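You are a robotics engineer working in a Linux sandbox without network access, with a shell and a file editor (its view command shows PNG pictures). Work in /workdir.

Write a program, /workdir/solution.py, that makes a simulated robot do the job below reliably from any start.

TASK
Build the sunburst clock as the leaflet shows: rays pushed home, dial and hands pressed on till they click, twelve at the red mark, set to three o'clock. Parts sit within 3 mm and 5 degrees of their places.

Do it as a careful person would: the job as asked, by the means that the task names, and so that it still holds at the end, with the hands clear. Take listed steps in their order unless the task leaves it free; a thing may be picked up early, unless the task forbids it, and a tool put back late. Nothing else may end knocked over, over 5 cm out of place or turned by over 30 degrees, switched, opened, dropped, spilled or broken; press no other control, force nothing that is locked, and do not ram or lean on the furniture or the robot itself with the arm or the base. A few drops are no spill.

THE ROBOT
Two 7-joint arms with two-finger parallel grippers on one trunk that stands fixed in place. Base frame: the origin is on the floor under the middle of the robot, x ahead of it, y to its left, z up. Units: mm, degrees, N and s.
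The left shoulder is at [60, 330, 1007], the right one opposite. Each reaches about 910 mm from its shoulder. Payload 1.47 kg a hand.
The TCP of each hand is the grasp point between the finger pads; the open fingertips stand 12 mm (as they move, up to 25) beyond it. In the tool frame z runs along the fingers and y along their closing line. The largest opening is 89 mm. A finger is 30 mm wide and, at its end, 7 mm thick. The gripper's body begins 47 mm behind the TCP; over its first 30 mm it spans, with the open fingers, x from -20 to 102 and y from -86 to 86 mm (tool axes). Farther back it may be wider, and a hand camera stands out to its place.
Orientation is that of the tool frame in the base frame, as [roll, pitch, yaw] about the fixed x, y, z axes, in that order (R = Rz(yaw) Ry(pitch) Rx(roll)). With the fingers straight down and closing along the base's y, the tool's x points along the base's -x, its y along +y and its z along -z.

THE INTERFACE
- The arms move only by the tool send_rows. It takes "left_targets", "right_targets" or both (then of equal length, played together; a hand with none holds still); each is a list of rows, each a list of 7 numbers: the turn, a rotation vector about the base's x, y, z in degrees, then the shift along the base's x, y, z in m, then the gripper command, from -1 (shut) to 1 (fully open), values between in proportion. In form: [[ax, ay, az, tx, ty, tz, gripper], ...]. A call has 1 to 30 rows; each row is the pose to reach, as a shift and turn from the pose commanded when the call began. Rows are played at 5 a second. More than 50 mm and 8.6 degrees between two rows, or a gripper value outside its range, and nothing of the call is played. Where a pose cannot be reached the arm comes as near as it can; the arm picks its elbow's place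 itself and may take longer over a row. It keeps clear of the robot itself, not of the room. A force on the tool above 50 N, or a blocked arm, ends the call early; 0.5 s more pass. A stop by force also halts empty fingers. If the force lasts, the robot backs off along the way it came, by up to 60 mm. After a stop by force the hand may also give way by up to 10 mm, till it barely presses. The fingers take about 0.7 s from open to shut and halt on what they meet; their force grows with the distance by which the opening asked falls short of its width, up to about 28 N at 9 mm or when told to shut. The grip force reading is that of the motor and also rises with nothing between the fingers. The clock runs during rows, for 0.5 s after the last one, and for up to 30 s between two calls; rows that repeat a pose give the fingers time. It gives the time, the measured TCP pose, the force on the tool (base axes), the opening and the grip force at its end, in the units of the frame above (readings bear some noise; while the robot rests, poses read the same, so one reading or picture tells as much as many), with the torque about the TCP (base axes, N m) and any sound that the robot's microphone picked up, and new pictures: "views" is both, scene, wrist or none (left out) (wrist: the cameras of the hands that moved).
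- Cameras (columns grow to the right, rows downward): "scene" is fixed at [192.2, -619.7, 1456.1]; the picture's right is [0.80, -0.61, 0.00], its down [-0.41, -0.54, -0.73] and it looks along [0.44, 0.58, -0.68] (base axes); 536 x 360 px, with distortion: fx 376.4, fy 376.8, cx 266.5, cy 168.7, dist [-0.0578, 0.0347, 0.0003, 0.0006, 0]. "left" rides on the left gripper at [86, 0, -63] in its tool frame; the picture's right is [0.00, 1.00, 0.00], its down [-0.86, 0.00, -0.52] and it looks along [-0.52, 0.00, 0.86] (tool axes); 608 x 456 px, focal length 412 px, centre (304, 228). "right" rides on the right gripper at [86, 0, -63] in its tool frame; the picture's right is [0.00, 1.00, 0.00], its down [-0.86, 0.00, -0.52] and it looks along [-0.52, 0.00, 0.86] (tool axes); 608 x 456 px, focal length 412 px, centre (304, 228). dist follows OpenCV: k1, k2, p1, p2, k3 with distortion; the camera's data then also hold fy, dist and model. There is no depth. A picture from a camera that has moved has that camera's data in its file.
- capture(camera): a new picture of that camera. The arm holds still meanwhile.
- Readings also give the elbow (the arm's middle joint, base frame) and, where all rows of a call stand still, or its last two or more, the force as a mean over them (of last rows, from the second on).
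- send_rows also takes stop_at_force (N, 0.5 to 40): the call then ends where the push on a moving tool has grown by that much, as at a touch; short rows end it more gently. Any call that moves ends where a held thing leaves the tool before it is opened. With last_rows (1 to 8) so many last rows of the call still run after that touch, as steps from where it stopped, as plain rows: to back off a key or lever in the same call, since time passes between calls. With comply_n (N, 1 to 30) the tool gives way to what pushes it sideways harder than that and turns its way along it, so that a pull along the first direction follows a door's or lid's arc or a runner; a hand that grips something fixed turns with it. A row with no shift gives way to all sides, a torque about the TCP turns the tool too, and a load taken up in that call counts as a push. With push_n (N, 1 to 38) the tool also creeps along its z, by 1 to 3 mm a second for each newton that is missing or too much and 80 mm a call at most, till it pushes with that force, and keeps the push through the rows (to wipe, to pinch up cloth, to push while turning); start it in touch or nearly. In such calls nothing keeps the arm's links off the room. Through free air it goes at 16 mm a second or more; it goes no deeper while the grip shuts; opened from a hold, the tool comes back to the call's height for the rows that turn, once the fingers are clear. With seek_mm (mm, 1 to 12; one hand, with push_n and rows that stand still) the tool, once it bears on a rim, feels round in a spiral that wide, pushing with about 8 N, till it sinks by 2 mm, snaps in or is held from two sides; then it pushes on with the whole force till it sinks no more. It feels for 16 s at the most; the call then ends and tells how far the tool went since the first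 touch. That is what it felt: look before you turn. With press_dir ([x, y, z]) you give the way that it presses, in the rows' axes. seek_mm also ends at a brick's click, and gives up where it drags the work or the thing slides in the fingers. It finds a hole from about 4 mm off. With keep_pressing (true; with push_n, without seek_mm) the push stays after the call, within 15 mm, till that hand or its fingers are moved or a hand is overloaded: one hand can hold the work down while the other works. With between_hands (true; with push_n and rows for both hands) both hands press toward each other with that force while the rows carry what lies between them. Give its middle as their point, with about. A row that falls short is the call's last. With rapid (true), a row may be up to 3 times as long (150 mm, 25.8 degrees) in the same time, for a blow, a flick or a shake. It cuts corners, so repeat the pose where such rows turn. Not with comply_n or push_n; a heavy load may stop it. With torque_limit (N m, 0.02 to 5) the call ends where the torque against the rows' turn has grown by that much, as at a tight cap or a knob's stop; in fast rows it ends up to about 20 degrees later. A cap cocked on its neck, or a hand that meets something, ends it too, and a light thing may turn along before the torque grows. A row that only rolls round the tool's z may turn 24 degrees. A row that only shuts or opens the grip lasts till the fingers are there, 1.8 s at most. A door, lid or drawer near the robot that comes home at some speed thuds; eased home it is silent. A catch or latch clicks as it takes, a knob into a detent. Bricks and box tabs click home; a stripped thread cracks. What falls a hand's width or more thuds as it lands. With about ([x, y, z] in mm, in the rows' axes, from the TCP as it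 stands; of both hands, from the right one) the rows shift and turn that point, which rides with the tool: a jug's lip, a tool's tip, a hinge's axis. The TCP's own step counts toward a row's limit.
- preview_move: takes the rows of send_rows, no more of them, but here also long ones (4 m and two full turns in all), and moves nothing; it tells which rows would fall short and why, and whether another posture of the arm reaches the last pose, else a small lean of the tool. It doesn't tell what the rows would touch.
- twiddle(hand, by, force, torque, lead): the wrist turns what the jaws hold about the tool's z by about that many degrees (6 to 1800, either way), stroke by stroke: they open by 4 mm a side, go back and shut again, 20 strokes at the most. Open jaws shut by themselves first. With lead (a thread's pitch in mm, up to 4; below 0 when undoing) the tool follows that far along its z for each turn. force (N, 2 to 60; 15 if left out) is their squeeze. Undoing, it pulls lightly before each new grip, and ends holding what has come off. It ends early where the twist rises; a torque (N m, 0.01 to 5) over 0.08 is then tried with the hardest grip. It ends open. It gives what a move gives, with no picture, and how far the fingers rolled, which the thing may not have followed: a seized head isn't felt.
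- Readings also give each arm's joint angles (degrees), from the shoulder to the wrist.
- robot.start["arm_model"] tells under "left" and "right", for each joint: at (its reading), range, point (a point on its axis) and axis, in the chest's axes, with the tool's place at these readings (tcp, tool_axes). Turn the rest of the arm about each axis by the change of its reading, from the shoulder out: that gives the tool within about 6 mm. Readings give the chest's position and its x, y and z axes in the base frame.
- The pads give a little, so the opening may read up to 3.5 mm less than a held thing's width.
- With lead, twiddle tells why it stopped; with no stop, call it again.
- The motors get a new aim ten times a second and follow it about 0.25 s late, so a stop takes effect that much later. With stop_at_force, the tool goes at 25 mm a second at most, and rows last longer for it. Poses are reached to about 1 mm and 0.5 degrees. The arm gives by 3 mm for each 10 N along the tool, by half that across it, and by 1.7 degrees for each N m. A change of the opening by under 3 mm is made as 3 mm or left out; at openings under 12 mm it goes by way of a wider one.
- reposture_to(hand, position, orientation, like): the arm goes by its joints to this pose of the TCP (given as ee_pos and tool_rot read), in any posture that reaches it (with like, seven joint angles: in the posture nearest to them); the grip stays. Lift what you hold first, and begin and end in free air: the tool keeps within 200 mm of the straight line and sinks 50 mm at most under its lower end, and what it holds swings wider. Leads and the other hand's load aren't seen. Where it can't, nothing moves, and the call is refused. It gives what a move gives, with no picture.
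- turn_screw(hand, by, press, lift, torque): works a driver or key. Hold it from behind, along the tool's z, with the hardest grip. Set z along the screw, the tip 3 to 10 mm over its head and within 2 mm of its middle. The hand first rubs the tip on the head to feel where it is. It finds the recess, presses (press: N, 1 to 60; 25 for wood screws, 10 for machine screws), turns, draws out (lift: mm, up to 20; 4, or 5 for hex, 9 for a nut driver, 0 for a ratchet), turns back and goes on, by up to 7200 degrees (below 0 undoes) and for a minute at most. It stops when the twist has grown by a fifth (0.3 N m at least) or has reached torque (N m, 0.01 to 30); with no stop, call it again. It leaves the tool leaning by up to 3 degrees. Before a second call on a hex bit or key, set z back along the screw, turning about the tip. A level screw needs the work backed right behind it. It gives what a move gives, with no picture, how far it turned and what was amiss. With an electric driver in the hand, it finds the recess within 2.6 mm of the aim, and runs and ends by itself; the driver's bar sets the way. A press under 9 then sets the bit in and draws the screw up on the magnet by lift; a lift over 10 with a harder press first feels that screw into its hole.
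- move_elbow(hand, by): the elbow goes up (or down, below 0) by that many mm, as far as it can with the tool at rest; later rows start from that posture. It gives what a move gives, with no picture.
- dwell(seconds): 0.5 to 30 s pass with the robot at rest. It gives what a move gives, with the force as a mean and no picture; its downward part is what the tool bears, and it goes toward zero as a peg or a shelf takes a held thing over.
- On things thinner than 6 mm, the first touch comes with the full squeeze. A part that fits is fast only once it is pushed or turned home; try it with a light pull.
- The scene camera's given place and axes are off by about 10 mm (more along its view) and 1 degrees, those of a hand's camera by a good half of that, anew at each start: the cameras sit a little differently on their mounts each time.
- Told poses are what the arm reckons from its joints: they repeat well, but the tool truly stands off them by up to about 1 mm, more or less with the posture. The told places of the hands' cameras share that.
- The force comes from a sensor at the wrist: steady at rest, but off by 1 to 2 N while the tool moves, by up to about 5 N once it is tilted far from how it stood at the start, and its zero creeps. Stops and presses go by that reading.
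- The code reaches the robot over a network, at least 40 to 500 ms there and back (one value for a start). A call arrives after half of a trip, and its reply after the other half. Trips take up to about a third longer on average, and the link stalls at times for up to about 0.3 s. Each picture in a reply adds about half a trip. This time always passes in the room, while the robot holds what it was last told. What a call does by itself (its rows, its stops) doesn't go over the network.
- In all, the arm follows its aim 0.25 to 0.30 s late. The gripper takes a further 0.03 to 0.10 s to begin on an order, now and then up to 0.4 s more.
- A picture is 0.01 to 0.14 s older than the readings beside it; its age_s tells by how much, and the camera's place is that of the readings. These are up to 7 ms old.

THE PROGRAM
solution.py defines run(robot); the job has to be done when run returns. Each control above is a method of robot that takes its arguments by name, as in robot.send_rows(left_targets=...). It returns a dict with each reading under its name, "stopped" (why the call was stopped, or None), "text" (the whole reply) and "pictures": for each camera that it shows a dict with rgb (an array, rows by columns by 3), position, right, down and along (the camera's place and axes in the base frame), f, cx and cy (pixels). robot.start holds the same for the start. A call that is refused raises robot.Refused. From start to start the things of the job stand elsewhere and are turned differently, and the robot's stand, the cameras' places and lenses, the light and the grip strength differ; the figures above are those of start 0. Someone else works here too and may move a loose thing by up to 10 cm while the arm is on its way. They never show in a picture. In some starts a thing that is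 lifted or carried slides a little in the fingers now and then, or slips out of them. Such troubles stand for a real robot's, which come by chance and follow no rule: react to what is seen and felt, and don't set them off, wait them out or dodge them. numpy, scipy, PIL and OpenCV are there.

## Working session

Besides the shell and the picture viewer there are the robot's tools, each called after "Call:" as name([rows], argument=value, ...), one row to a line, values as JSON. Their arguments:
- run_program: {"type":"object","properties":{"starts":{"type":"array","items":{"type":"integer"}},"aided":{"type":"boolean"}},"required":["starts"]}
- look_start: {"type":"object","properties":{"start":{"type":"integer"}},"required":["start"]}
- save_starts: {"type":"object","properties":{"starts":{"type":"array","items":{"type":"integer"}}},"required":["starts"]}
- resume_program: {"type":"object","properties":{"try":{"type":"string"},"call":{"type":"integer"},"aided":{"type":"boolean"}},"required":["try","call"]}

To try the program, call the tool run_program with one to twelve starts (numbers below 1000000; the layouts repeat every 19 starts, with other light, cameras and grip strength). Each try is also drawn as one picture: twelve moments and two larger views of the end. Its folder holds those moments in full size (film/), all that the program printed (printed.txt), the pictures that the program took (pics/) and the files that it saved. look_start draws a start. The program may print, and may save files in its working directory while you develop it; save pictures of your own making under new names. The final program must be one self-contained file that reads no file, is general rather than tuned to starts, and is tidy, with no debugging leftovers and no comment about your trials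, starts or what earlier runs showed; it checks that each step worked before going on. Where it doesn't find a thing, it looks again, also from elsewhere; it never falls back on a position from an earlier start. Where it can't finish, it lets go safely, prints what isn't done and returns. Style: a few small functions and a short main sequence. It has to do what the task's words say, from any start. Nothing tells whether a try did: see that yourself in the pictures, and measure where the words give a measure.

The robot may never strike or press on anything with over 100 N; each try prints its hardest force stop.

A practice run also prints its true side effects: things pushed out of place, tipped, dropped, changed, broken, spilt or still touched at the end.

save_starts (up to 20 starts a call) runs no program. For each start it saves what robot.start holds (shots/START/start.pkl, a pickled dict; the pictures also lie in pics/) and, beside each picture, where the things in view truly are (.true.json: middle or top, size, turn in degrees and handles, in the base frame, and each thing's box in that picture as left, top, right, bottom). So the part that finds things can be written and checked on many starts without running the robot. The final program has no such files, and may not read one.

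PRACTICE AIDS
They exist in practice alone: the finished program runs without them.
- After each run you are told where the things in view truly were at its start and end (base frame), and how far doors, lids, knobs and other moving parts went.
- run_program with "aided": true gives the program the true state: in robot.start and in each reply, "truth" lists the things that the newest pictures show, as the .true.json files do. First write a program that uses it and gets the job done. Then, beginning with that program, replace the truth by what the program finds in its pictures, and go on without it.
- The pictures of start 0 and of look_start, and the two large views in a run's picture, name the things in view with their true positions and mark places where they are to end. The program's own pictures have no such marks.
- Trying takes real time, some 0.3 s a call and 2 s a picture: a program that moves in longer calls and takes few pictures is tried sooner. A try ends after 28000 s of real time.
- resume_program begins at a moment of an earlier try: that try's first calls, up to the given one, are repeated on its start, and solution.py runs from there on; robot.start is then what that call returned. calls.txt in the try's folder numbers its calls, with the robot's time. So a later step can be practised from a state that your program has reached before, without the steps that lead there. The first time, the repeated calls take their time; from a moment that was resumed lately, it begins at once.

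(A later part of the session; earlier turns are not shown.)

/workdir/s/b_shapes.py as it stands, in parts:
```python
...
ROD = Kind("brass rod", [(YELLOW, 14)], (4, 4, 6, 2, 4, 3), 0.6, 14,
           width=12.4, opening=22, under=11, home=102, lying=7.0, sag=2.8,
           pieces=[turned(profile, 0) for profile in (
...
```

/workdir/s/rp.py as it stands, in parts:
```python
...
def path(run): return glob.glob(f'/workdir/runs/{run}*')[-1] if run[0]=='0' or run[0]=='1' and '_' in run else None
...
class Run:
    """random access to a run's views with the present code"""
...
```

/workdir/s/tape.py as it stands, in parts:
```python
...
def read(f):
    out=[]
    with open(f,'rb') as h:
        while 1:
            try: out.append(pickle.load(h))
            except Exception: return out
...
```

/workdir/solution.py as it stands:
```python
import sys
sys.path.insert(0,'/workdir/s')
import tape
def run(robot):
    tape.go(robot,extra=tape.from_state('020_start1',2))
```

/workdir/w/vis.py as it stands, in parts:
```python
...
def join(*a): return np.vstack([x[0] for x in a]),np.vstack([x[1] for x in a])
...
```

View /workdir/runs/023_start1/film.png

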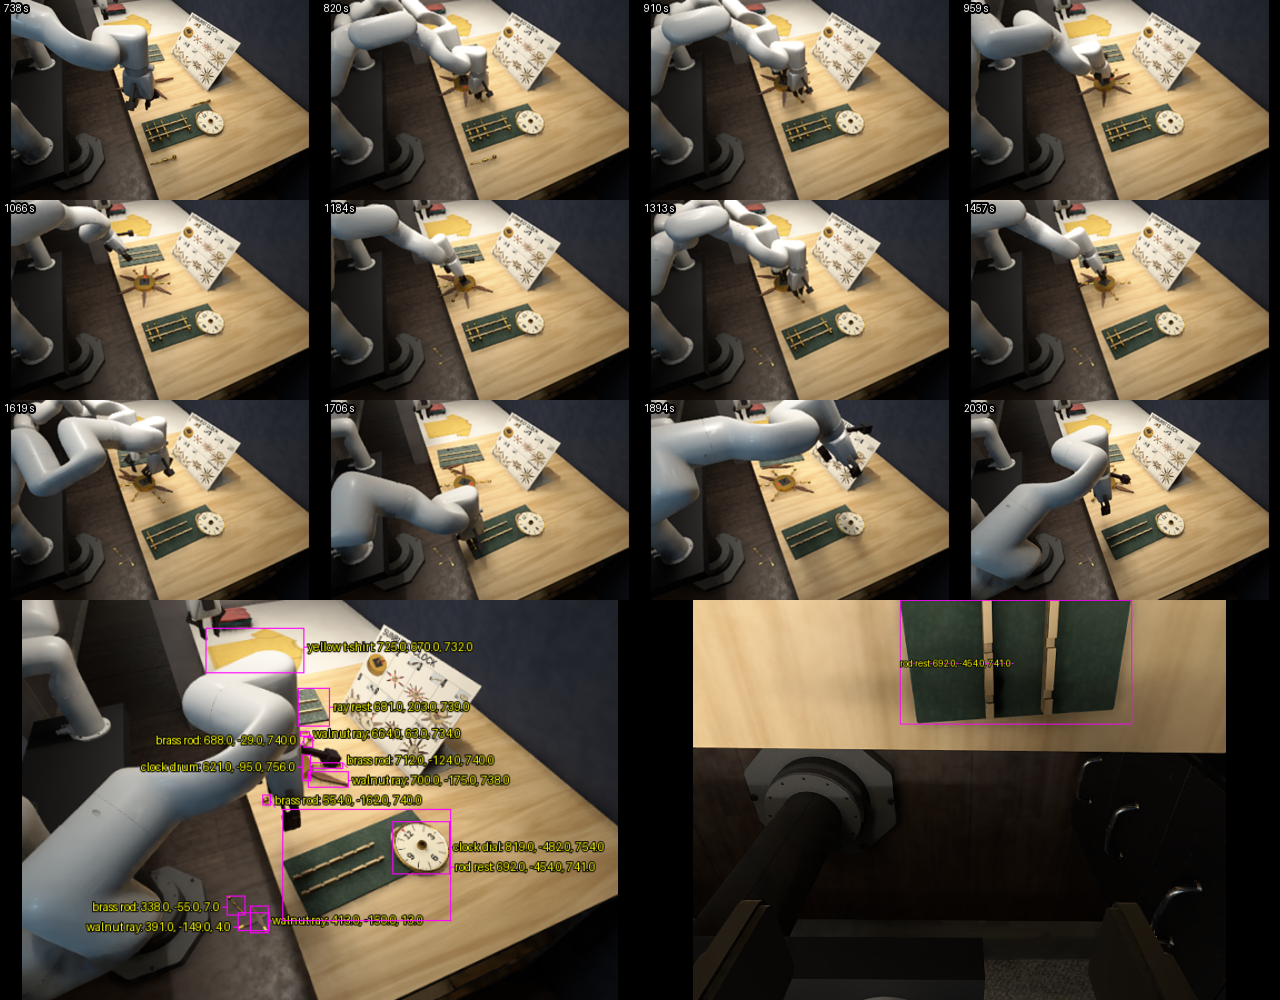

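```bash
cd /workdir/s; cat > t8.py <<'E'
import sys,tape,glob,numpy as np
np.set_printoptions(precision=1,suppress=True,linewidth=200)
d=sorted(glob.glob(f'/workdir/runs/{sys.argv[1]}*'))[-1]; t=tape.read(d+'/tape.pkl')
a,b=int(sys.argv[2]),int(sys.argv[3])
for n,e in enumerate(t):
    r=e[2]
    if not r['pictures'] or not r.get('truth') or not a<=n<=b: continue
    T=r['truth']; D=[x for x in T if x['name']=='clock drum']
    if not D: continue
    c=np.array(D[0]['centre']); y=D[0]['yaw']+90; o={}
    for x in T:
        if x['name'] in('walnut ray','brass rod'):
            p=np.array(x['centre'])-c; rr=np.hypot(*p[:2]); ang=(np.degrees(np.arctan2(p[1],p[0]))-y+15)%360-15
            if rr<125: o[int(round(ang/30))*30]=rr-(106 if x['name'][0]=='w' else 96)
    print(n,c,round(y),' '.join(f'{k}:{v:.1f}' for k,v in sorted(o.items())))
E
python t8.py 023 0 460; python - <<'E'
import sys; sys.path.insert(0,'/workdir/s')
import tape
t=tape.read('/workdir/runs/023_start1/tape.pkl')
print(t[59][2]['truth'][:3])
E
```

```text
6 [621. -96. 756.] 236 0:0.3 60:0.0 120:0.4 180:0.5 240:0.0 300:0.4
8 [621. -96. 756.] 236 0:0.3 60:0.0 120:0.4 180:0.5 240:0.0 300:0.4
16 [621. -95. 756.] 255 0:1.0 60:0.8 120:0.2 180:-0.2 240:0.1 300:0.5
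32 [621. -95. 756.] 255 0:1.0 60:0.8 120:0.2 180:-0.2 240:0.1 300:0.5
36 [620. -95. 756.] 255 0:0.7 60:0.8 120:1.2 180:-0.2 240:-0.6 300:-0.5
43 [620. -95. 756.] 255 0:0.7 60:0.8 120:1.2 180:-0.2 240:-0.6 300:-0.5
59 [621. -96. 756.] 254 0:0.3 30:-1.9 60:0.1 120:1.0 180:0.3 240:0.1 300:-0.0
61 [621. -96. 756.] 254 0:0.3 30:-1.9 60:0.1 120:1.0 180:0.3 240:0.1 300:-0.0
69 [620. -95. 756.] -49 0:0.4 30:-1.4 60:0.7 120:0.6 180:0.4 240:-0.3 300:-0.1
71 [620. -95. 756.] -49 0:0.4 30:-1.4 60:0.7 120:0.6 180:0.4 240:-0.3 300:-0.1
73 [620. -95. 756.] -49 0:0.4 30:-1.4 60:0.7 120:0.6 180:0.4 240:-0.3 300:-0.1
84 [620. -95. 756.] -49 0:0.4 30:-1.4 60:0.7 120:0.6 180:0.4 240:-0.3 300:-0.1
88 [621. -95. 756.] -49 0:-0.2 30:-2.4 60:0.7 120:0.3 180:1.1 240:0.7 300:0.3
94 [621. -95. 756.] -49 0:-0.2 30:-2.4 60:0.7 120:0.3 180:1.1 240:0.7 300:0.3
108 [620. -96. 756.] -50 0:0.7 30:-0.5 60:1.4 120:0.4 180:-0.1 240:0.4 300:0.6 330:-1.5
110 [620. -96. 756.] -50 0:0.7 30:-0.5 60:1.4 120:0.4 180:-0.1 240:0.4 300:0.6 330:-1.5
118 [620. -96. 756.] 11 0:-0.3 30:-0.3 60:2.2 120:1.2 180:-0.1 240:0.3 300:0.4 330:-2.4
120 [620. -96. 756.] 11 0:-0.3 30:-0.3 60:2.2 120:1.2 180:-0.1 240:0.3 300:0.4 330:-2.4
122 [620. -96. 756.] 11 0:-0.3 30:-0.3 60:2.2 120:1.2 180:-0.1 240:0.3 300:0.4 330:-2.4
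133 [620. -96. 756.] 11 0:-0.3 30:-0.3 60:2.2 120:1.2 180:-0.1 240:0.3 300:0.4 330:-2.4
137 [620. -96. 756.] 11 0:-0.3 30:-0.3 60:2.2 120:1.2 180:-0.1 240:0.3 300:0.4 330:-2.4
145 [620. -96. 756.] 11 0:-0.3 30:-0.3 60:2.2 120:1.2 180:-0.1 240:0.3 300:0.4 330:-2.4
159 [621. -97. 756.] 10 0:0.4 30:-0.3 60:2.2 120:0.7 180:0.5 240:0.0 270:-2.4 300:-0.1 330:-1.1
161 [621. -97. 756.] 10 0:0.4 30:-0.3 60:2.2 120:0.7 180:0.5 240:0.0 270:-2.4 300:-0.1 330:-1.1
169 [620. -96. 756.] 71 0:1.2 30:1.3 60:3.8 120:0.5 180:-0.1 240:0.4 270:-1.4 300:0.7 330:1.3
171 [620. -96. 756.] 71 0:1.2 30:1.3 60:3.8 120:0.5 180:-0.1 240:0.4 270:-1.4 300:0.7 330:1.3
173 [620. -96. 756.] 71 0:1.2 30:1.3 60:3.8 120:0.5 180:-0.1 240:0.4 270:-1.4 300:0.7 330:1.3
185 [ 626. -127.  756.] 257 0:-0.0 30:1.1 60:3.0 120:1.9 240:11.7 300:0.3 330:0.9
191 [ 626. -127.  756.] 257 0:-0.0 30:1.1 60:3.0 120:1.9 240:11.7 300:0.3 330:0.9
193 [ 626. -127.  756.] 257 0:-0.0 30:1.1 60:3.0 120:1.9 240:11.7 300:0.3 330:0.9
202 [621. -95. 756.] 255 0:1.3 30:1.0 60:4.3 120:1.4 240:11.4 300:0.2 330:-2.0
206 [620. -96. 756.] 255 0:0.0 30:0.3 60:3.6 120:2.7 240:11.4 300:-0.0 330:-2.0
219 [620. -95. 756.] 253 0:-0.1 30:-2.1 60:9.3 120:1.7 240:15.6 300:0.5 330:-1.2
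221 [620. -95. 756.] 253 0:-0.1 30:-2.1 60:9.3 120:1.7 240:15.6 300:0.5 330:-1.2
229 [621. -96. 756.] 195 0:2.0 30:-2.0 60:12.1 120:1.5 300:0.8 330:9.8
231 [621. -96. 756.] 195 0:2.0 30:-2.0 60:12.1 120:1.5 300:0.8 330:9.8
234 [621. -96. 756.] 195 0:2.0 30:-2.0 60:12.1 120:1.5 300:0.8 330:9.8
246 [ 519. -253.  756.] 86 0:1.3 30:-1.2 120:2.3 300:2.7
252 [ 519. -253.  756.] 86 0:1.3 30:-1.2 120:2.3 300:2.7
254 [ 519. -253.  756.] 86 0:1.3 30:-1.2 120:2.3 300:2.7
256 [ 519. -253.  756.] 86 0:1.3 30:-1.2 120:2.3 300:2.7
258 [ 519. -253.  756.] 86 0:1.3 30:-1.2 120:2.3 300:2.7
266 [621. -96. 756.] 76 0:1.2 30:-1.4 120:2.7 300:2.0
268 [621. -96. 756.] 76 0:1.2 30:-1.4 120:2.7 300:2.0
270 [621. -96. 756.] 76 0:1.2 30:-1.4 120:2.7 300:2.0
281 [621. -96. 756.] 76 0:1.2 30:-1.4 120:2.7 300:2.0
285 [620. -96. 756.] 76 0:1.4 30:-1.6 120:2.7 300:2.0
295 [620. -96. 756.] 76 0:1.4 30:-1.6 120:2.7 300:2.0
311 [621. -97. 756.] 75 0:0.7 30:-0.7 120:2.4 210:-1.6 300:2.4
313 [621. -97. 756.] 75 0:0.7 30:-0.7 120:2.4 210:-1.6 300:2.4
321 [619. -95. 757.] 130 0:0.5 30:0.3 120:2.8 210:-0.8 300:2.5
323 [619. -95. 757.] 130 0:0.5 30:0.2 120:2.8 210:-0.8 300:2.5
325 [619. -95. 757.] 130 0:0.5 30:0.2 120:2.8 210:-0.8 300:2.5
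336 [619. -95. 757.] 130 0:0.5 30:0.2 120:2.8 210:-0.8 300:2.5
340 [619. -95. 757.] 130 0:1.2 30:0.3 120:3.2 210:-0.8 300:2.2
348 [619. -95. 757.] 130 0:1.2 30:0.8 120:3.2 210:-0.8 300:2.2
362 [619. -96. 757.] 130 0:0.5 30:-1.4 120:2.3 150:-1.6 210:0.8 300:1.9
364 [619. -96. 757.] 130 0:0.5 30:-1.4 120:2.3 150:-1.6 210:0.8 300:1.9
372 [620. -94. 757.] 193 0:0.5 30:1.0 120:2.3 150:-1.1 210:1.7 300:0.8 330:-9.8
374 [620. -94. 757.] 193 0:0.5 30:1.0 120:2.3 150:-1.1 210:1.7 300:0.8 330:-9.8
376 [620. -94. 757.] 193 0:0.5 30:1.0 120:2.3 150:-1.1 210:1.7 300:0.8 330:-9.8
388 [ 579. -154.  756.] 107 30:3.1 120:6.4 150:-2.4 210:3.0 300:1.6
390 [ 579. -154.  756.] 107 30:3.1 120:6.4 150:-2.4 210:3.0 300:1.6
399 [623. -95. 759.] 77 30:3.0 60:-7.5 120:6.4 150:-1.2 210:3.7 300:0.9
403 [622. -96. 758.] 77 30:3.6 60:-7.6 120:5.7 150:-2.6 210:3.0 300:1.9
416 [623. -96. 756.] 73 30:2.3 60:-7.6 120:5.6 150:-1.9 210:-1.2 300:1.9
418 [623. -96. 756.] 73 30:2.3 60:-7.6 120:5.6 150:-1.9 210:-1.2 300:1.9
426 [621. -95. 756.] 14 30:0.9 120:6.4 150:-1.9 210:-0.5 300:0.8
428 [621. -95. 756.] 14 30:0.9 120:7.1 150:-1.9 210:-0.5 300:0.8
430 [621. -95. 756.] 14 30:0.9 120:7.1 150:-1.9 210:-0.5 300:0.8
441 [621. -95. 756.] 14 30:0.9 120:7.1 150:-1.9 210:-0.5 300:0.8
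445 [621. -95. 756.] 14 30:1.6 120:6.4 150:-1.9 210:-1.2 300:1.5
453 [621. -95. 756.] 14 30:1.6 120:6.4 150:-1.9 210:-1.2 300:1.5
[{'name': 'clock drum', 'centre': [621.0, -96.0, 756.0], 'size': [124.0, 124.0, 52.0], 'yaw': 164.0, 'tilt': 0, 'foot_top_z': [730.0, 783.0]}, {'name': 'walnut ray', 'centre': [518.0, -121.0, 740.0], 'size': [136.0, 24.0, 9.0], 'yaw': -167.0, 'tilt': 2, 'foot_top_z': [733.0, 746.0]}, {'name': 'brass rod', 'centre': [538.0, -425.0, 750.0], 'size': [112.0, 18.0, 18.0], 'yaw': -91.0, 'tilt': 0, 'foot_top_z': [741.0, 759.0]}]
```

```bash
cd /workdir/runs/023_start1; cut -c1-200 log.txt | sed -n '220,330p'
```

```text
    445 see drum <[620.8 -93.5 753.9] h14.2 t[0. 0.] s0.89> moved [0.5 2.1 0.1] err [ 0.1  1.5 -0.1] 0.2
    445 see brass rod <[ 656.9 -226.7  736.8] h-74.2 t[-2.7 -0.7] s0.94> moved [-0.2  1.8 -0.1] err [ 0.   0.3 -0.2] -0.2
  448 close_on right brass rod gap 12.0 off [ 0.2 -0.1  0. ] tilt [ 0. -0.] j7 107.7
448 start_tenon  right brass rod 270 <[-0.2  0.  20.6] h-0.3 t[-0.1  2.7] s0.00>
    453 see brass rod <[ 652.4 -223.9  740.5] h-76.5 t[ 0.3 -0.2] s0.89> moved [0.1 0.1 0. ] err [ 0.1 -0.  -0.5] -0.5
    457 force [ 0.3 -0.5 -0.1] tcp [ 651.9 -220.3  761.5] | other [0.2 0.5 1.2] [619.  -87.9 784.3]
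    459 force [ 0.5 -0.8  0.5] tcp [ 650.8 -211.2  761.5] | other [0.3 1.1 1.2] [619.  -87.9 784.3]
459 push_home  right brass rod 270 <[-0.1 -0.1 20.6] h0.1 t[-0.1  2.7] s0.00> 7
    461 push [ 3.  -9.4  0.4] [ 647.4 -193.8  761.8] | other [-4.1 10.   3.1] [620.9 -89.  784.4]
    462 push [ 0.2 -3.3  0.2] [ 646.3 -193.   761.4] | other [0.5 2.8 1.3] [619.6 -88.4 784.3]
  469 find drum  <[620.6 -96.1 752.2] h13.6 t[-0.  0.] s0.95> err [-0.4  0.  -1.8] -0.4
    469 see drum <[620.6 -96.1 753.8] h13.7 t[-0. -0.] s0.94> moved [ 0.  -0.  -0.1] err [-0.4  0.  -0.2] -0.3
  469 inspect 30:2.0 90:None 150:-0.1 210:-0.2 270:-1.2 330:None
469 fit_ray  right brass rod 330 None
469 turn_clock  right -405
    471 see drum <[620.9 -96.7 753.8] h13.7 t[0. 0.] s0.97> moved [ 0.1 -0.7 -0.1] err [-0.3 -0.7 -0.2] -0.3
  474 close_on right drum gap 10.0 off [ 1.1  0.1 -0.2] tilt [ 15.8 -12.3] j7 3.5
477 fetch_ray  right brass rod 330
  483 find brass rod  <[ 532.3 -468.6  744.7] h-85.6 t[-1.5 -0.2] s0.92> err [ 1.6 -0.3 -5.3] -0.6
    485 see brass rod <[ 532.5 -467.6  750.5] h-85.4 t[-1.2 -0.3] s0.83> moved [-0.8  0.3  5.8] err [ 0.6 -0.   0.5] -0.4
  487 close_on right brass rod gap 12.4 off [ 0.2  0.  -0.5] tilt [-1.2 -0.3] j7 101.0
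493 hold_both  right brass rod <[ 655.2 -227.4  736.8] h-75.0 t[-2.7 -0.7] s0.00>
    496 see drum <[620.1 -96.4 753.9] h-45.5 t[-0. -0.] s0.94> moved [ 0.4 -0.2  0.1] err [ 0.4 -0.2 -0.1] -0.5
  499 close_on left drum gap 10.0 off [ 0.5  0.5 -0.1] tilt [-19.3  -5.2] j7 166.3
    500 see drum <[620.8 -95.1 753.9] h-45.3 t[0. 0.] s0.89> moved [-0.4  1.4  0.1] err [-0.8  0.5 -0.1] -0.3
    500 see brass rod <[ 656.3 -226.4  736.8] h-74.4 t[-2.7 -0.7] s0.93> moved [-0.7  1.3 -0. ] err [-0.2  0.7 -0.2] -0.4
  503 close_on right brass rod gap 12.0 off [ 0.2 -0.4 -0.1] tilt [ 0. -0.] j7 112.1
503 start_tenon  right brass rod 330 <[-0.5  0.  20.4] h0.1 t[-0.1  2.5] s0.00>
    508 see brass rod <[ 654.4 -224.7  740.9] h-75.5 t[ 0.1 -0.1] s0.87> moved [-0.1  0.1  0. ] err [-0.1 -0.1 -0.1] -0.5
    511 force [ 0.5 -0.7 -0.2] tcp [ 653.8 -221.1  761.1] | other [0.5 0.7 1.2] [618.8 -88.6 784.9]
    513 force [ 0.5 -0.8  0. ] tcp [ 651.5 -212.3  761.4] | other [0.4 0.8 1.4] [618.8 -88.6 784.9]
513 push_home  right brass rod 330 <[-0.6 -0.1 20.4] h0.2 t[-0.1  2.5] s0.00> 7
    515 push [ 3.9 -7.7 -0.5] [ 647.8 -196.5  762.3] | other [-3.8  9.9  3.5] [620.8 -90.7 784.7]
    516 push [ 1.4 -2.6 -0.6] [ 647.1 -195.5  761.7] | other [0.5 1.9 1.2] [619.6 -90.  785. ]
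  523 find drum  <[620.8 -97.6 752. ] h-45.5 t[0. 0.] s0.95> err [ 0.3 -0.6 -2. ] 0.5
    523 see drum <[620.9 -97.6 753.8] h-45.5 t[-0. -0.] s0.94> moved [ 0.   0.  -0.1] err [ 0.4 -0.5 -0.2] 0.5
  523 inspect 30:1.6 90:None 150:-1.6 210:0.6 270:-1.6 330:-1.9
523 fit_ray  right brass rod 30 1.6
523 turn_clock  right -105
    525 see drum <[621.4 -98.1 753.8] h-45.5 t[0. 0.] s0.97> moved [ 0.7  0.  -0. ] err [ 1.  -0.5 -0.2] 0.5
  528 close_on right drum gap 10.0 off [-0.2 -0.6  0.3] tilt [ 15.8 -12.2] j7 7.3
531 hold_both  right brass rod <[ 646.8 -196.1  739.5] h-75.0 t[1.9 0.5] s0.00>
    534 see drum <[620.6 -96.4 753.9] h-106.2 t[-0. -0.] s0.94> moved [0.2 0.7 0.1] err [ 0.4 -0.3 -0.1] -0.2
  537 close_on left drum gap 10.0 off [0.4 0.3 0.5] tilt [-19.3  -5.2] j7 165.8
    538 see drum <[621.  -95.1 753.9] h-106.1 t[ 0. -0.] s0.92> moved [-1.3  0.1  0. ] err [-0.9 -0.2 -0.1] -0.1
    538 see brass rod <[ 648.5 -196.2  739.5] h-73.6 t[1.9 0.5] s0.71> moved [ 0.6  1.6 -0. ] err [-0.6  0.  -0.5] 0.4
  541 close_on right brass rod gap 12.0 off [-0.2  0.2  1.2] tilt [ 0. -0.] j7 115.0
541 push_home  right brass rod 30 <[ 0.2  0.  21.8] h0.1 t[-0.1 -2. ] s0.00> 16
    543 push [  4.8 -18.5   1.9] [ 649.1 -195.   761. ] | other [-5.7 17.5  5.3] [624.3 -95.5 784.8]
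    544 push [-0.1 -0.2  0.9] [ 647.1 -191.3  761.2] | other [0.9 0.4 1.3] [619.8 -91.4 784.6]
  551 find drum  <[620.3 -95.7 752.1] h-106.2 t[0. 0.] s0.94> err [ 0.9 -0.5 -1.9] -0.2
    551 see drum <[620.3 -95.8 753.8] h-106.1 t[-0. -0.] s0.93> moved [ 0.   0.  -0.1] err [ 0.9 -0.5 -0.2] -0.1
  551 inspect 30:-1.8 90:None 150:-0.9 210:-0.5 270:-0.8 330:-1.7
551 fit_ray  right brass rod 90 None
551 turn_clock  right -165
    553 see drum <[620.7 -96.  753.8] h-106.1 t[-0.  0.] s0.95> moved [ 0.1  0.4 -0. ] err [ 1.1 -0.  -0.2] -0.1
  556 close_on right drum gap 10.0 off [-0.5 -0.4 -0.3] tilt [ 15.8 -12.3] j7 8.7
559 fetch_ray  right brass rod 90
    582 ! None None []
Trying again: no brass rod is in sight
  589 find drum  <[620.2 -95.5 752.2] h-166.2 t[-0.  0.] s0.95> err [ 0.9  0.3 -1.8] -0.2
    589 see drum <[620.3 -95.5 753.8] h-166.2 t[-0. -0.] s0.93> moved [-0.   0.  -0.1] err [ 0.8  0.3 -0.2] -0.2
  589 inspect 30:-1.5 90:None 150:-0.6 210:-1.7 270:-1.7 330:-1.2
589 fit_ray  right brass rod 90 None
589 turn_clock  right -165
589 fetch_ray  right brass rod 90
    608 ! None None []
Trying again: no brass rod is in sight
  615 find drum  <[620.3 -95.3 752.1] h-166.2 t[-0.  0.] s0.95> err [ 0.7  0.1 -1.9] -0.2
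    615 see drum <[620.4 -95.3 753.8] h-166.2 t[-0. -0.] s0.94> moved [-0.   0.  -0.1] err [ 0.7  0.1 -0.2] -0.2
  615 inspect 30:-1.8 90:None 150:-0.5 210:-1.7 270:-1.7 330:-1.2
615 fit_ray  right brass rod 90 None
615 turn_clock  right -165
615 fetch_ray  right brass rod 90
    636 ! None None []
Trying again: no brass rod is in sight
Not done: brass rods, dial, hour hand, minute hand
calls 645 cpu 75
```

```bash
cd /workdir; sed -i "s/from_state('020_start1',2)/from_state('020_start1',3)/" solution.py
```

```text
(no output)
```

Call:
resume_program(try="020_start1", call=370, aided=true)

```text
start 1: the program ran to its end; ended at 1021 s after 141 calls; force stops 0; side effects: none; picture: runs/024_start1/film.png
truly, at the start (base frame, mm): clock drum middle [659.0, -94.0, 756.0], turned -173.0 degrees; walnut ray middle [564.0, 190.0, 752.0], turned -96.0 degrees; brass rod middle [538.0, -425.0, 750.0], turned -91.0 degrees; walnut ray middle [610.0, 185.0, 752.0], turned -96.0 degrees; brass rod middle [573.0, -425.0, 750.0], turned -91.0 degrees; walnut ray middle [656.0, 180.0, 752.0], turned -96.0 degrees; brass rod middle [608.0, -426.0, 750.0], turned -91.0 degrees; walnut ray middle [701.0, 175.0, 752.0], turned -96.0 degrees; brass rod middle [846.0, -346.0, 737.0], turned -6.0 degrees; walnut ray middle [747.0, 170.0, 752.0], turned -96.0 degrees; brass rod middle [550.0, -562.0, 737.0], turned -5.0 degrees; walnut ray middle [793.0, 165.0, 752.0], turned -96.0 degrees; brass rod middle [713.0, -428.0, 750.0], turned -91.0 degrees; clock dial middle [821.0, -475.0, 754.0], turned 16.0 degrees; short hour hand middle [636.0, 286.0, 742.0], turned -6.0 degrees; long minute hand middle [754.0, 274.0, 743.0], turned -96.0 degrees
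truly, at the end (base frame, mm): walnut ray middle [515.0, -83.0, 740.0], turned 175.0 degrees; brass rod middle [538.0, -425.0, 750.0], turned -91.0 degrees; walnut ray middle [668.0, -187.0, 738.0], turned -65.0 degrees; brass rod middle [573.0, -425.0, 750.0], turned -91.0 degrees; walnut ray middle [730.0, -101.0, 739.0], turned -5.0 degrees; brass rod middle [608.0, -426.0, 750.0], turned -91.0 degrees; walnut ray middle [562.0, -180.0, 739.0], turned -125.0 degrees; brass rod middle [846.0, -346.0, 737.0], turned -6.0 degrees; walnut ray middle [577.0, 5.0, 738.0], turned 114.0 degrees; brass rod middle [550.0, -562.0, 737.0], turned -5.0 degrees; walnut ray middle [683.0, -3.0, 738.0], turned 55.0 degrees; brass rod middle [713.0, -428.0, 750.0], turned -91.0 degrees; clock dial middle [622.0, -92.0, 761.0], turned 144.0 degrees; short hour hand middle [610.0, -83.0, 773.0], turned 145.0 degrees; long minute hand middle [609.0, -112.0, 782.0], turned 146.0 degrees; rod rest middle [698.0, -434.0, 741.0], turned -91.0 degrees
Trying again: the left hand did not get where it was sent
The clock is built.
calls 141 cpu 21
```

```bash
cd /workdir/runs; cut -c1-190 $(ls -d 0* | tail -1)/log.txt | head -150
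```

```text
calibrate right table 730.3 mount [1.48, 4.68, 6.72, 0.54, -0.2, 0.45]
calibrate left table 729.4 mount [3.9, 5.18, -5.75, -0.24, 0.03, -0.1]
choose_spot [620. -96.   0.] walnut ray:55 brass rod:-75
6 fit_dial 
  8 find drum  <[620.6 -96.2 752.2] h-124.3 t[0. 0.] s0.97> err [ 0.4 -0.3 -1.8] -0.3
    8 see drum <[620.6 -96.2 753.8] h-124.3 t[-0. -0.] s0.97> moved [-0.   0.  -0.1] err [ 0.4 -0.2 -0.2] -0.3
  14 find dial  <[ 820.7 -474.5  752.2] h106.0 t[2.4 1.1] s0.92> err [0.6 0.2 1.2] 0.0
    16 see dial <[ 820.2 -474.3  749.1] h105.9 t[8.5 3. ] s0.93> moved [ 0.1  0.4 -3.1] err [ 0.9  0.6 -1.9] -0.1
  18 close_on right dial gap 20.4 off [0.5 0.6 0.8] tilt [  4.3 -17.6] j7 -17.6
19 put_on  right dial <[-11.9   0.   28.6] h-115.1 t[  0.2 -21. ] s0.00>
    22 see dial <[620.1 -95.2 810.8] h137.0 t[ 0.5 -0.1] s0.89> moved [0.1 0.2 0.6] err [ 0.6  0.7 -1.2] 0.0
    26 see dial <[621.3 -95.9 790.2] h139.1 t[0.1 0. ] s0.91> moved [-0.  -0.1  0.2] err [-0.1  1.2 -0.8] 0.1
30 fit_dial 
  33 find dial  <[621.  -96.5 756.1] h138.9 t[ 0.3 -0.2] s0.92> err [-0.3  0.4 -2.9] -0.1
    33 see dial <[621.  -96.5 757.7] h138.9 t[ 0. -0.] s0.92> moved [-0.  -0.  -0.1] err [-0.3  0.4 -1.3] -0.1
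33 set_right  right dial <[621.  -96.5 757.7] h138.9 t[ 0. -0.] s0.92>
  36 close_on right dial gap 21.2 off [-0.8  0.2  0.2] tilt [ 0. -0.] j7 25.2
39 fit_dial 
  42 find dial  <[620.5 -95.7 756.1] h-130.4 t[ 0.2 -0. ] s0.92> err [ 0.1 -0.6 -2.9] -0.4
    42 see dial <[620.5 -95.7 757.7] h-130.4 t[-0. -0.] s0.93> moved [-0.   0.  -0.1] err [ 0.1 -0.6 -1.3] -0.4
42 set_right  right dial <[620.5 -95.7 757.7] h-130.4 t[-0. -0.] s0.93>
  45 close_on right dial gap 21.2 off [-0.   0.5  0.4] tilt [ 0. -0.] j7 -13.9
46 press right 38
    47 force [ 0.5 -0.1 -0.2] tcp [620.7 -95.2 785.1] | other [0.6 0.5 0.4] [520.1 420.  960.5]
    48 pr [ 0.1 -0.6  4. ] [620.9 -94.9 785. ] 21.2
    49 pr [-2.5 -1.3 10.4] [621.1 -94.7 784.9] 21.2
    50 pr [ 0.2  0.  13.3] [620.8 -94.9 784.8] 21.2
    51 pr [-2.8 -1.  19.6] [621.  -94.9 784.5] 21.2
    52 ! None snap ['heard: snap']
    52 pr [ 0.8 -0.6 21.2] [620.3 -95.1 783.5] 21.2
    53 pr [ 2.1 -1.1  0. ] [619.9 -95.  783.6] 20.8
55 fit_dial 
  58 find dial  <[619.6 -94.6 754.9] h-126.6 t[ 0.2 -0. ] s0.92> err [-0.  -0.6 -3.1] 0.4
    58 see dial <[619.6 -94.7 757.7] h-126.6 t[-0. -0.] s0.93> moved [ 0.   0.1 -0.1] err [-0.  -0.5 -0.3] 0.4
58 set_right  right dial <[619.6 -94.7 757.7] h-126.6 t[-0. -0.] s0.93>
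60 fit_hand  hour hand
  62 find dial  <[620.2 -94.8 754.5] h-126.7 t[ 0.2 -0.2] s0.91> err [-0.3  0.  -3.5] 0.3
    62 see dial <[620.2 -94.8 757.7] h-126.7 t[-0.  0.] s0.92> moved [ 0.   0.  -0.1] err [-0.2  0.1 -0.3] 0.3
  66 find hour hand  <[620.  287.8 737. ] h-6.8 t[0.1 0.3] s0.90> err [-0.4  0.2 -1. ] -0.8
    68 see hour hand <[619.7 287.9 737.2] h-6.6 t[0.8 1.1] s0.83> moved [-0.3  0.   0.2] err [-0.7  0.2 -0.8] -0.6
  70 close_on left hour hand gap 15.9 off [ 0.  -0.4 -0.1] tilt [0.8 1.1] j7 -20.2
71 put_on  left hour hand <[-0.1  0.  26.3] h-0.0 t[ 0.1 -0.1] s0.00> <[620.2 -94.8 757.7] h-126.7 t[-0.  0.] s0.92>
    74 see hour hand <[620.  -95.2 806.9] h145.8 t[-0.7 -0.5] s0.92> moved [ 0.1 -0.1 -0.1] err [-0.2  0.4 -1.1] -0.2
    74 see dial <[619.9 -95.  757.6] h-126.7 t[0. 0.] s0.85> moved [ 0.3 -0.1 -0.2] err [ 0.  -0.1 -0.4] 0.3
    78 see hour hand <[620.8 -95.1 785.8] h144.6 t[-0.3 -0.4] s0.86> moved [-0.2  0.1 -0.1] err [ 0.   0.1 -1.2] -0.4
    78 see dial <[619.9 -95.2 757.4] h-126.7 t[0. 0.] s0.89> moved [ 0.2  0.1 -0.1] err [ 0.2  0.1 -0.6] 0.3
82 press left 16
    83 force [0.6 0.5 0.2] tcp [619.7 -95.8 796.6] | other [ 0.6 -0.8 -0.2] [ 519.5 -420.2  960.4]
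    84 pr [0.9 0.6 3.3] [620.  -95.8 795. ] 15.9
    85 pr [-2.7  3.   7.8] [620.3 -95.9 794.8] 15.9
    86 pr [ 3.4 -1.  10.7] [619.6 -95.4 794.5] 15.9
    87 ! None snap ['heard: snap']
    87 pr [-3.9  3.8 15.3] [620.1 -95.3 793.7] 15.9
    88 pr [-0.2  0.9  0.7] [620.2 -95.4 793.7] 15.9
90 fit_hand  hour hand
  93 find dial  <[620.3 -94.7 754.4] h-126.7 t[ 0.3 -0.4] s0.91> err [-0.4  0.1 -3.6] 0.3
    93 see dial <[620.3 -94.8 757.7] h-126.7 t[-0.  0.] s0.92> moved [ 0.   0.  -0.1] err [-0.4  0.1 -0.3] 0.3
    95 see hour hand <[620.  -94.8 768.4] h144.6 t[ 0. -0.] s0.83> moved [0.3 0.3 0. ] err [ 0.8  0.1 -0.6] 0.6
95 set_right  left hour hand <[620.  -94.8 768.4] h144.6 t[ 0. -0.] s0.83>
97 fit_hand  minute hand
  99 find dial  <[619.8 -94.7 754.1] h-126.7 t[ 0.3 -0.3] s0.92> err [-0.1 -0.3 -3.9] 0.3
    99 see dial <[619.9 -94.8 757.7] h-126.6 t[-0. -0.] s0.92> moved [ 0.   0.  -0.1] err [-0.1 -0.3 -0.3] 0.4
  103 find minute hand  <[729.  276.3 737.4] h-7.1 t[0.1 0.2] s0.87> err [-0.6 -0.4 -0.6] -1.1
    105 see minute hand <[728.  276.  738.5] h-6.6 t[0.7 1.7] s0.76> moved [-1.  -0.4  1.2] err [-1.6 -0.7  0.5] -0.6
  107 close_on left minute hand gap 14.0 off [-0.1  0.2 -0.3] tilt [0.7 1.7] j7 -14.5
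108 put_on  left minute hand <[ 0.1  0.  26.1] h0.4 t[0.2 0. ] s0.00> <[619.9 -94.8 757.7] h-126.6 t[-0. -0.] s0.92>
    111 see minute hand <[618.6 -95.9 806.3] h-125.9 t[ 0.8 -0.3] s0.78> moved [1.3 0.1 0. ] err [ 1.1 -0.2 -0.7] 0.1
    111 see dial <[619.8 -94.7 757.6] h-126.7 t[-0.  0.] s0.86> moved [ 0.  -0.1 -0.1] err [-0.1 -0.4 -0.4] 0.3
    115 see minute hand <[619.8 -94.6 786.8] h-125.0 t[ 0.5 -0.7] s0.69> moved [ 0.  -0.   0.1] err [ 0.7  0.2 -0.2] -0.0
    115 see dial <[619.8 -94.6 757.4] h-126.8 t[-0.  0.] s0.86> moved [-0.2  0.  -0.2] err [-0.2 -0.4 -0.6] 0.2
    119 ! stopped in row 4 (left hand): the force on the tool changed by as much as was asked; the commanded pose now lies on the row's line, as far along as the tool got None ["stopped in r
    119 pr [0.6 0.2 0.6] [621.1 -92.8 806.8] 14.0
    120 push [-2.7 -0.1  5.7] [622.8 -90.1 804.5] | other [ 0.4 -0.3 -0.2] [ 519.9 -419.8  960.1]
121 press left 16
    122 force [-1.6 -0.2  6.2] tcp [622.9 -90.1 804.5] | other [ 0.3 -0.3 -0.2] [ 519.9 -419.9  960. ]
    123 pr [-3.1  0.8  9.9] [623.1 -90.2 804.3] 14.0
    124 ! None snap ['heard: snap']
    124 pr [-4.1  0.7 13.8] [622.8 -89.9 803.3] 14.0
    125 pr [-1.7 -0.3  6.3] [622.9 -89.9 803.3] 14.0
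Trying again: the left hand did not get where it was sent
131 fit_hand  minute hand
  133 find dial  <[622.  -91.3 754.4] h-126.2 t[ 0.1 -0.3] s0.91> err [-0.5 -0.4 -3.6] -0.2
    133 see dial <[622.  -91.4 757.7] h-126.2 t[-0.  0.] s0.92> moved [ 0.1  0.  -0.1] err [-0.5 -0.4 -0.3] -0.2
    135 see minute hand <[622.2 -91.2 776.4] h-123.7 t[-0.  0.] s0.73> moved [-0.3  0.1  0. ] err [-0.1 -0.7 -0.6] 0.3
135 set_right  left minute hand <[622.2 -91.2 776.4] h-123.7 t[-0.  0.] s0.73>
The clock is built.
calls 141 cpu 21
```

View /workdir/runs/024_start1/film.png

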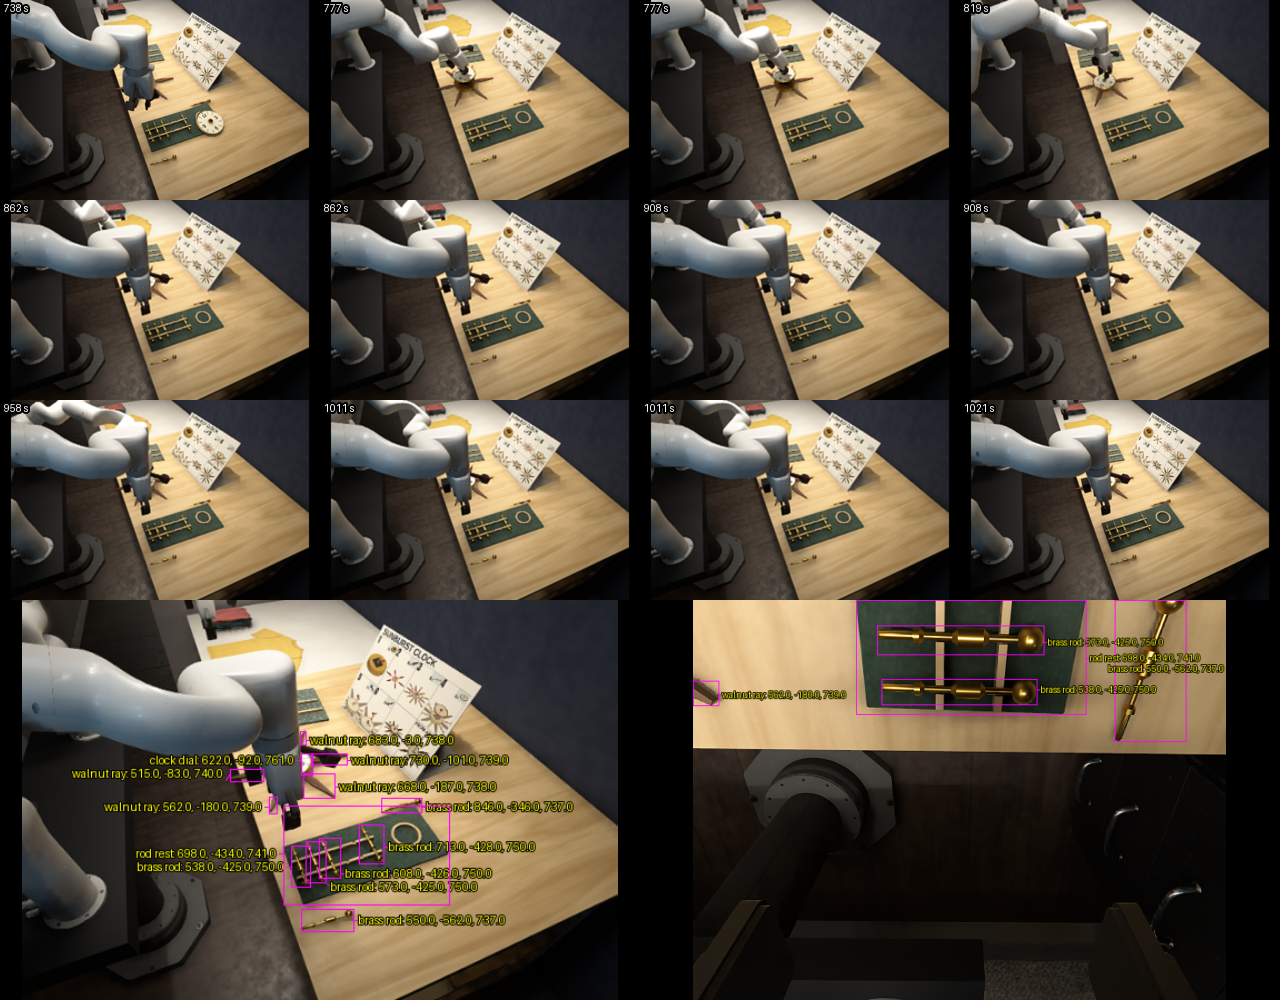

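```bash
cd /workdir/s; python - <<'E'
import tape,numpy as np
np.set_printoptions(precision=1,suppress=True,linewidth=200)
t=tape.read('/workdir/runs/024_start1/tape.pkl')
for n in list(range(26,31))+list(range(78,90))+list(range(113,131)):
    e=t[n]; r=e[2]; h='left' if 'left_targets' in e[1] else 'right'
    rows=np.array(e[1].get(h+'_targets',[[0]*7])); 
    print(n,h,len(rows),rows[-1,:3],rows[-1,3:6]*1000,{k:v for k,v in e[1].items() if 'targets' not in k},np.array(r[h+'_ee_pos']),np.array(r[h+'_wrist_force']),r[h+'_finger_gap'],round(r[h+'_joint angles'][6]),(r['stopped'] or '')[:30])
print(t[120][2]['text'][-500:])
E
python t8.py 024 0 141 | awk 'NR%3==1'
```

```text
26 right 1 [0. 0. 0.] [0. 0. 0.] {'views': 'wrist'} [622.2 -95.2 820.4] [ 0.5 -0.2 -0.6] 20.4 -32 
27 right 3 [-0.1 -0.   0.1] [-0.7 -0.2  0.1] {} [621.2 -95.6 820.4] [ 0.6 -0.1 -0.4] 20.4 -31 
28 right 13 [ 0.4 -0.2  0.1] [  0.    0.  -30.9] {'stop_at_force': 4} [621.5 -96.1 789.6] [ 0.3  0.1 -0.7] 20.4 -35 
29 right 1 [0. 0. 0.] [0. 0. 0.] {} [621.6 -96.1 789.7] [ 0.4 -0.1 -0.2] 41.6 -35 
30 right 3 [-0.  0. -0.] [ 0.   0.  70.1] {} [620.6 -95.5 859.1] [ 0.5 -0.5  0. ] 41.6 -27 
78 left 1 [0. 0. 0.] [0. 0. 0.] {'views': 'wrist'} [620.8 -95.3 812.2] [0.6 0.5 0.4] 15.9 166 
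79 left 3 [0.3 0.4 0.3] [-0.7 -0.3  0.6] {} [619.6 -95.3 812.8] [0.5 0.6 0.4] 15.9 167 
80 left 3 [-0.4  0.2  0.3] [ 0.5 -0.3 -0. ] {} [620.6 -95.8 812.6] [0.6 0.4 0.5] 15.9 167 
81 left 3 [ 0.1 -0.  -0.2] [-0.5  0.2  0.2] {} [619.7 -96.  813.1] [0.5 0.6 0.3] 15.9 167 
82 left 8 [ 0.1 -0.  -0.2] [  0.    0.  -16.8] {'stop_at_force': 4} [619.7 -95.8 796.5] [0.8 0.4 0.3] 15.9 166 
83 left 2 [0. 0. 0.] [0. 0. 0.] {} [619.7 -95.8 796.6] [0.6 0.5 0.2] 15.9 166 
84 left 4 [0. 0. 0.] [ 0.   0.  -3.5] {} [620.  -95.8 795. ] [0.9 0.6 3.3] 15.9 166 
85 left 4 [0. 0. 0.] [ 0.2  0.1 -3.5] {} [620.3 -95.9 794.8] [-2.7  3.   7.8] 15.9 166 
86 left 4 [0. 0. 0.] [-2.6  2.  -3.5] {} [619.6 -95.4 794.5] [ 3.4 -1.  10.7] 15.9 165 
87 left 4 [0. 0. 0.] [ 2.2 -1.2 -2.8] {} [620.1 -95.3 793.7] [-3.9  3.8 15.3] 15.9 166 
88 left 4 [0. 0. 0.] [ 0.6 -0.4 10.5] {} [620.2 -95.4 793.7] [-0.2  0.9  0.7] 15.9 166 
89 left 1 [0. 0. 0.] [0. 0. 0.] {} [620.2 -95.4 793.7] [0.6 0.5 0.4] 32.0 166 
113 left 3 [ 0.1 -0.2 -0.1] [-0.  -0.1 -0.6] {} [620.8 -93.2 811.8] [0.4 0.5 0.5] 14.0 -90 
114 left 3 [ 0.1 -0.2 -0.1] [-0.  -0.1  0.6] {} [620.5 -93.1 812.6] [0.4 0.4 0.6] 14.0 -90 
115 left 1 [0. 0. 0.] [0. 0. 0.] {'views': 'wrist'} [620.6 -93.3 812.8] [0.4 0.7 0.2] 14.0 -90 
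116 left 3 [-0.5  0.7 -0. ] [ 0.4  0.2 -0.5] {} [621.8 -93.  812.3] [0.3 0.6 0.6] 14.0 -90 
117 left 3 [ 0.  -0.2  0. ] [-0.8 -0.1  0. ] {} [620.4 -93.7 812. ] [0.4 0.6 0.4] 14.0 -90 
118 left 3 [ 0.  -0.2  0. ] [0.6 0.6 0.3] {} [621.4 -92.6 812.5] [0.6 0.5 0.4] 14.0 -90 
119 left 5 [ 0.1  0.3 -0. ] [ 0.   0.  -8.7] {'stop_at_force': 4} [621.1 -92.8 806.8] [0.6 0.2 0.6] 14.0 -90 stopped in row 4 (left hand): 
120 left 2 [0. 0. 0.] [0. 0. 0.] {'push_n': 5, 'seek_mm': 3, 'press_dir': [0, 0, -1]} [622.8 -90.1 804.5] [-2.7 -0.1  5.7] 14.0 -92 
121 left 3 [0.3 0.  1.4] [ 0.   0.  -0.7] {'stop_at_force': 4} [622.9 -90.1 804.5] [-1.5 -0.2  6.4] 14.0 -89 
122 left 2 [0. 0. 0.] [0. 0. 0.] {} [622.9 -90.1 804.5] [-1.6 -0.2  6.2] 14.0 -89 
123 left 4 [0. 0. 0.] [ 0.   0.  -3.5] {} [623.1 -90.2 804.3] [-3.1  0.8  9.9] 14.0 -89 
124 left 4 [0. 0. 0.] [-1.2  0.8 -3.5] {} [622.8 -89.9 803.3] [-4.1  0.7 13.8] 14.0 -89 
125 left 4 [0. 0. 0.] [ 1.1 -0.6  5.8] {} [622.9 -89.9 803.3] [-1.7 -0.3  6.3] 14.0 -89 
126 left 1 [0. 0. 0.] [0. 0. 0.] {} [622.9 -89.8 803.4] [0.2 0.6 0.4] 32.0 -89 
127 left 2 [ 0. -0.  0.] [ 0.   0.  56.4] {} [622.7 -87.4 854.1] [0.4 0.4 0.4] 32.0 -88 
128 left 1 [ 0. -0.  0.] [0.  0.  5.7] {} [622.6 -87.5 859.7] [0.4 0.5 0.3] 32.0 -88 
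129 left 16 [ 0.5 -1.1  0. ] [-102.6  507.5  100.3] {} [520.6 419.4 960.5] [0.1 0.6 0.3] 32.0 -134 
130 right 1 [ 0.  0. -0.] [0. 0. 0.] {} [ 520.  -419.9  960. ] [ 0.6 -0.2 -0.3] 88.8 9 
 0.0, 0.2]
right_wrist_force: [0.4, -0.3, -0.2]
right_mean force: [0.4, -0.3, -0.15]
right_wrist_torque: [0.05, 0.05, 0.0]
right_finger_gap: 88.8
right_finger_force: 0.0
right_joint angles: [84.9, -25.1, -86.8, 116.4, -26.9, 67.6, 9.2]
right_elbow: [101.1, -456.0, 1274.2]
left joints allow a turn about the tool's z of: [90.0, -280.0]
the left tool went since the first touch: [1.4, 3.5, 0.0]
chest position: [-0.2, 0.0, 1007.0]
chest axes: [[1.0, 0.0, 0.0002], [0.0, 1.0, 0.0], [-0.0002, 0.0, 1.0]]
8 [621. -96. 756.] 236 0:0.3 60:0.0 120:0.4 180:0.5 240:0.0 300:0.4
22 [621. -96. 756.] 236 60:0.0 120:0.4 180:0.5 240:0.0 300:0.4
42 [621. -96. 756.] 236 0:0.3 60:0.5 120:1.4 180:0.3 240:0.0 300:0.4
64 [620. -95. 756.] 235 0:0.3 60:0.0 120:1.5 180:0.3 240:0.5 300:-0.5
74 [620. -95. 756.] 235 0:0.3 60:0.0 120:1.5 180:0.3 240:0.5 300:-0.5
95 [620. -95. 756.] 235 0:0.3 60:0.0 120:1.5 180:0.3 240:0.5 300:-0.5
103 [620. -95. 756.] 235 0:0.3 60:0.0 120:1.5 180:0.3 240:0.5 300:-0.5
115 [620. -95. 756.] 235 0:0.3 60:0.0 120:1.5 180:0.3 240:0.5 300:-0.5
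```

```bash
cd /workdir/s; sed -i 's/under=11, home=102/under=11, home=100/' b_shapes.py; ls ../runs; cat > t9.py <<'E'
from rp import *
import re,pickle
np.set_printoptions(precision=1,suppress=True,linewidth=200)
out=[]
for run in sys.argv[1:]:
    R=Run(run); txt=open(R.d+'/log.txt').read()
    ns=[int(n) for n in re.findall(r'(\d+) inspect',txt)]+[int(n) for n in re.findall(r'(\d+) find dial',txt)[1:]]
    for n in ns:
        if R.t[n][2]['pictures'] and R.t[n][2].get('truth'): out.append((run,n,R.mount,R.t[n][2]))
print(len(out)); pickle.dump(out,open('/workdir/w/insp.pkl','wb'))
E
python t9.py 020_start1 020_start4 023 024 2>&1 | tail -3
```

```text
002_start1
003_start0
004_start0
005_start0
006_start0
007_start0
008_start0
009_start0
010_start0
011_start0
012_start0
013_start0
016_start27
017_start46
018_start38
018_start39
018_start41
018_start42
018_start47
018_start48
018_start49
018_start50
018_start52
018_start54
019_start1
020_start1
020_start4
021_start1
022_start1
023_start1
024_start1
62
```

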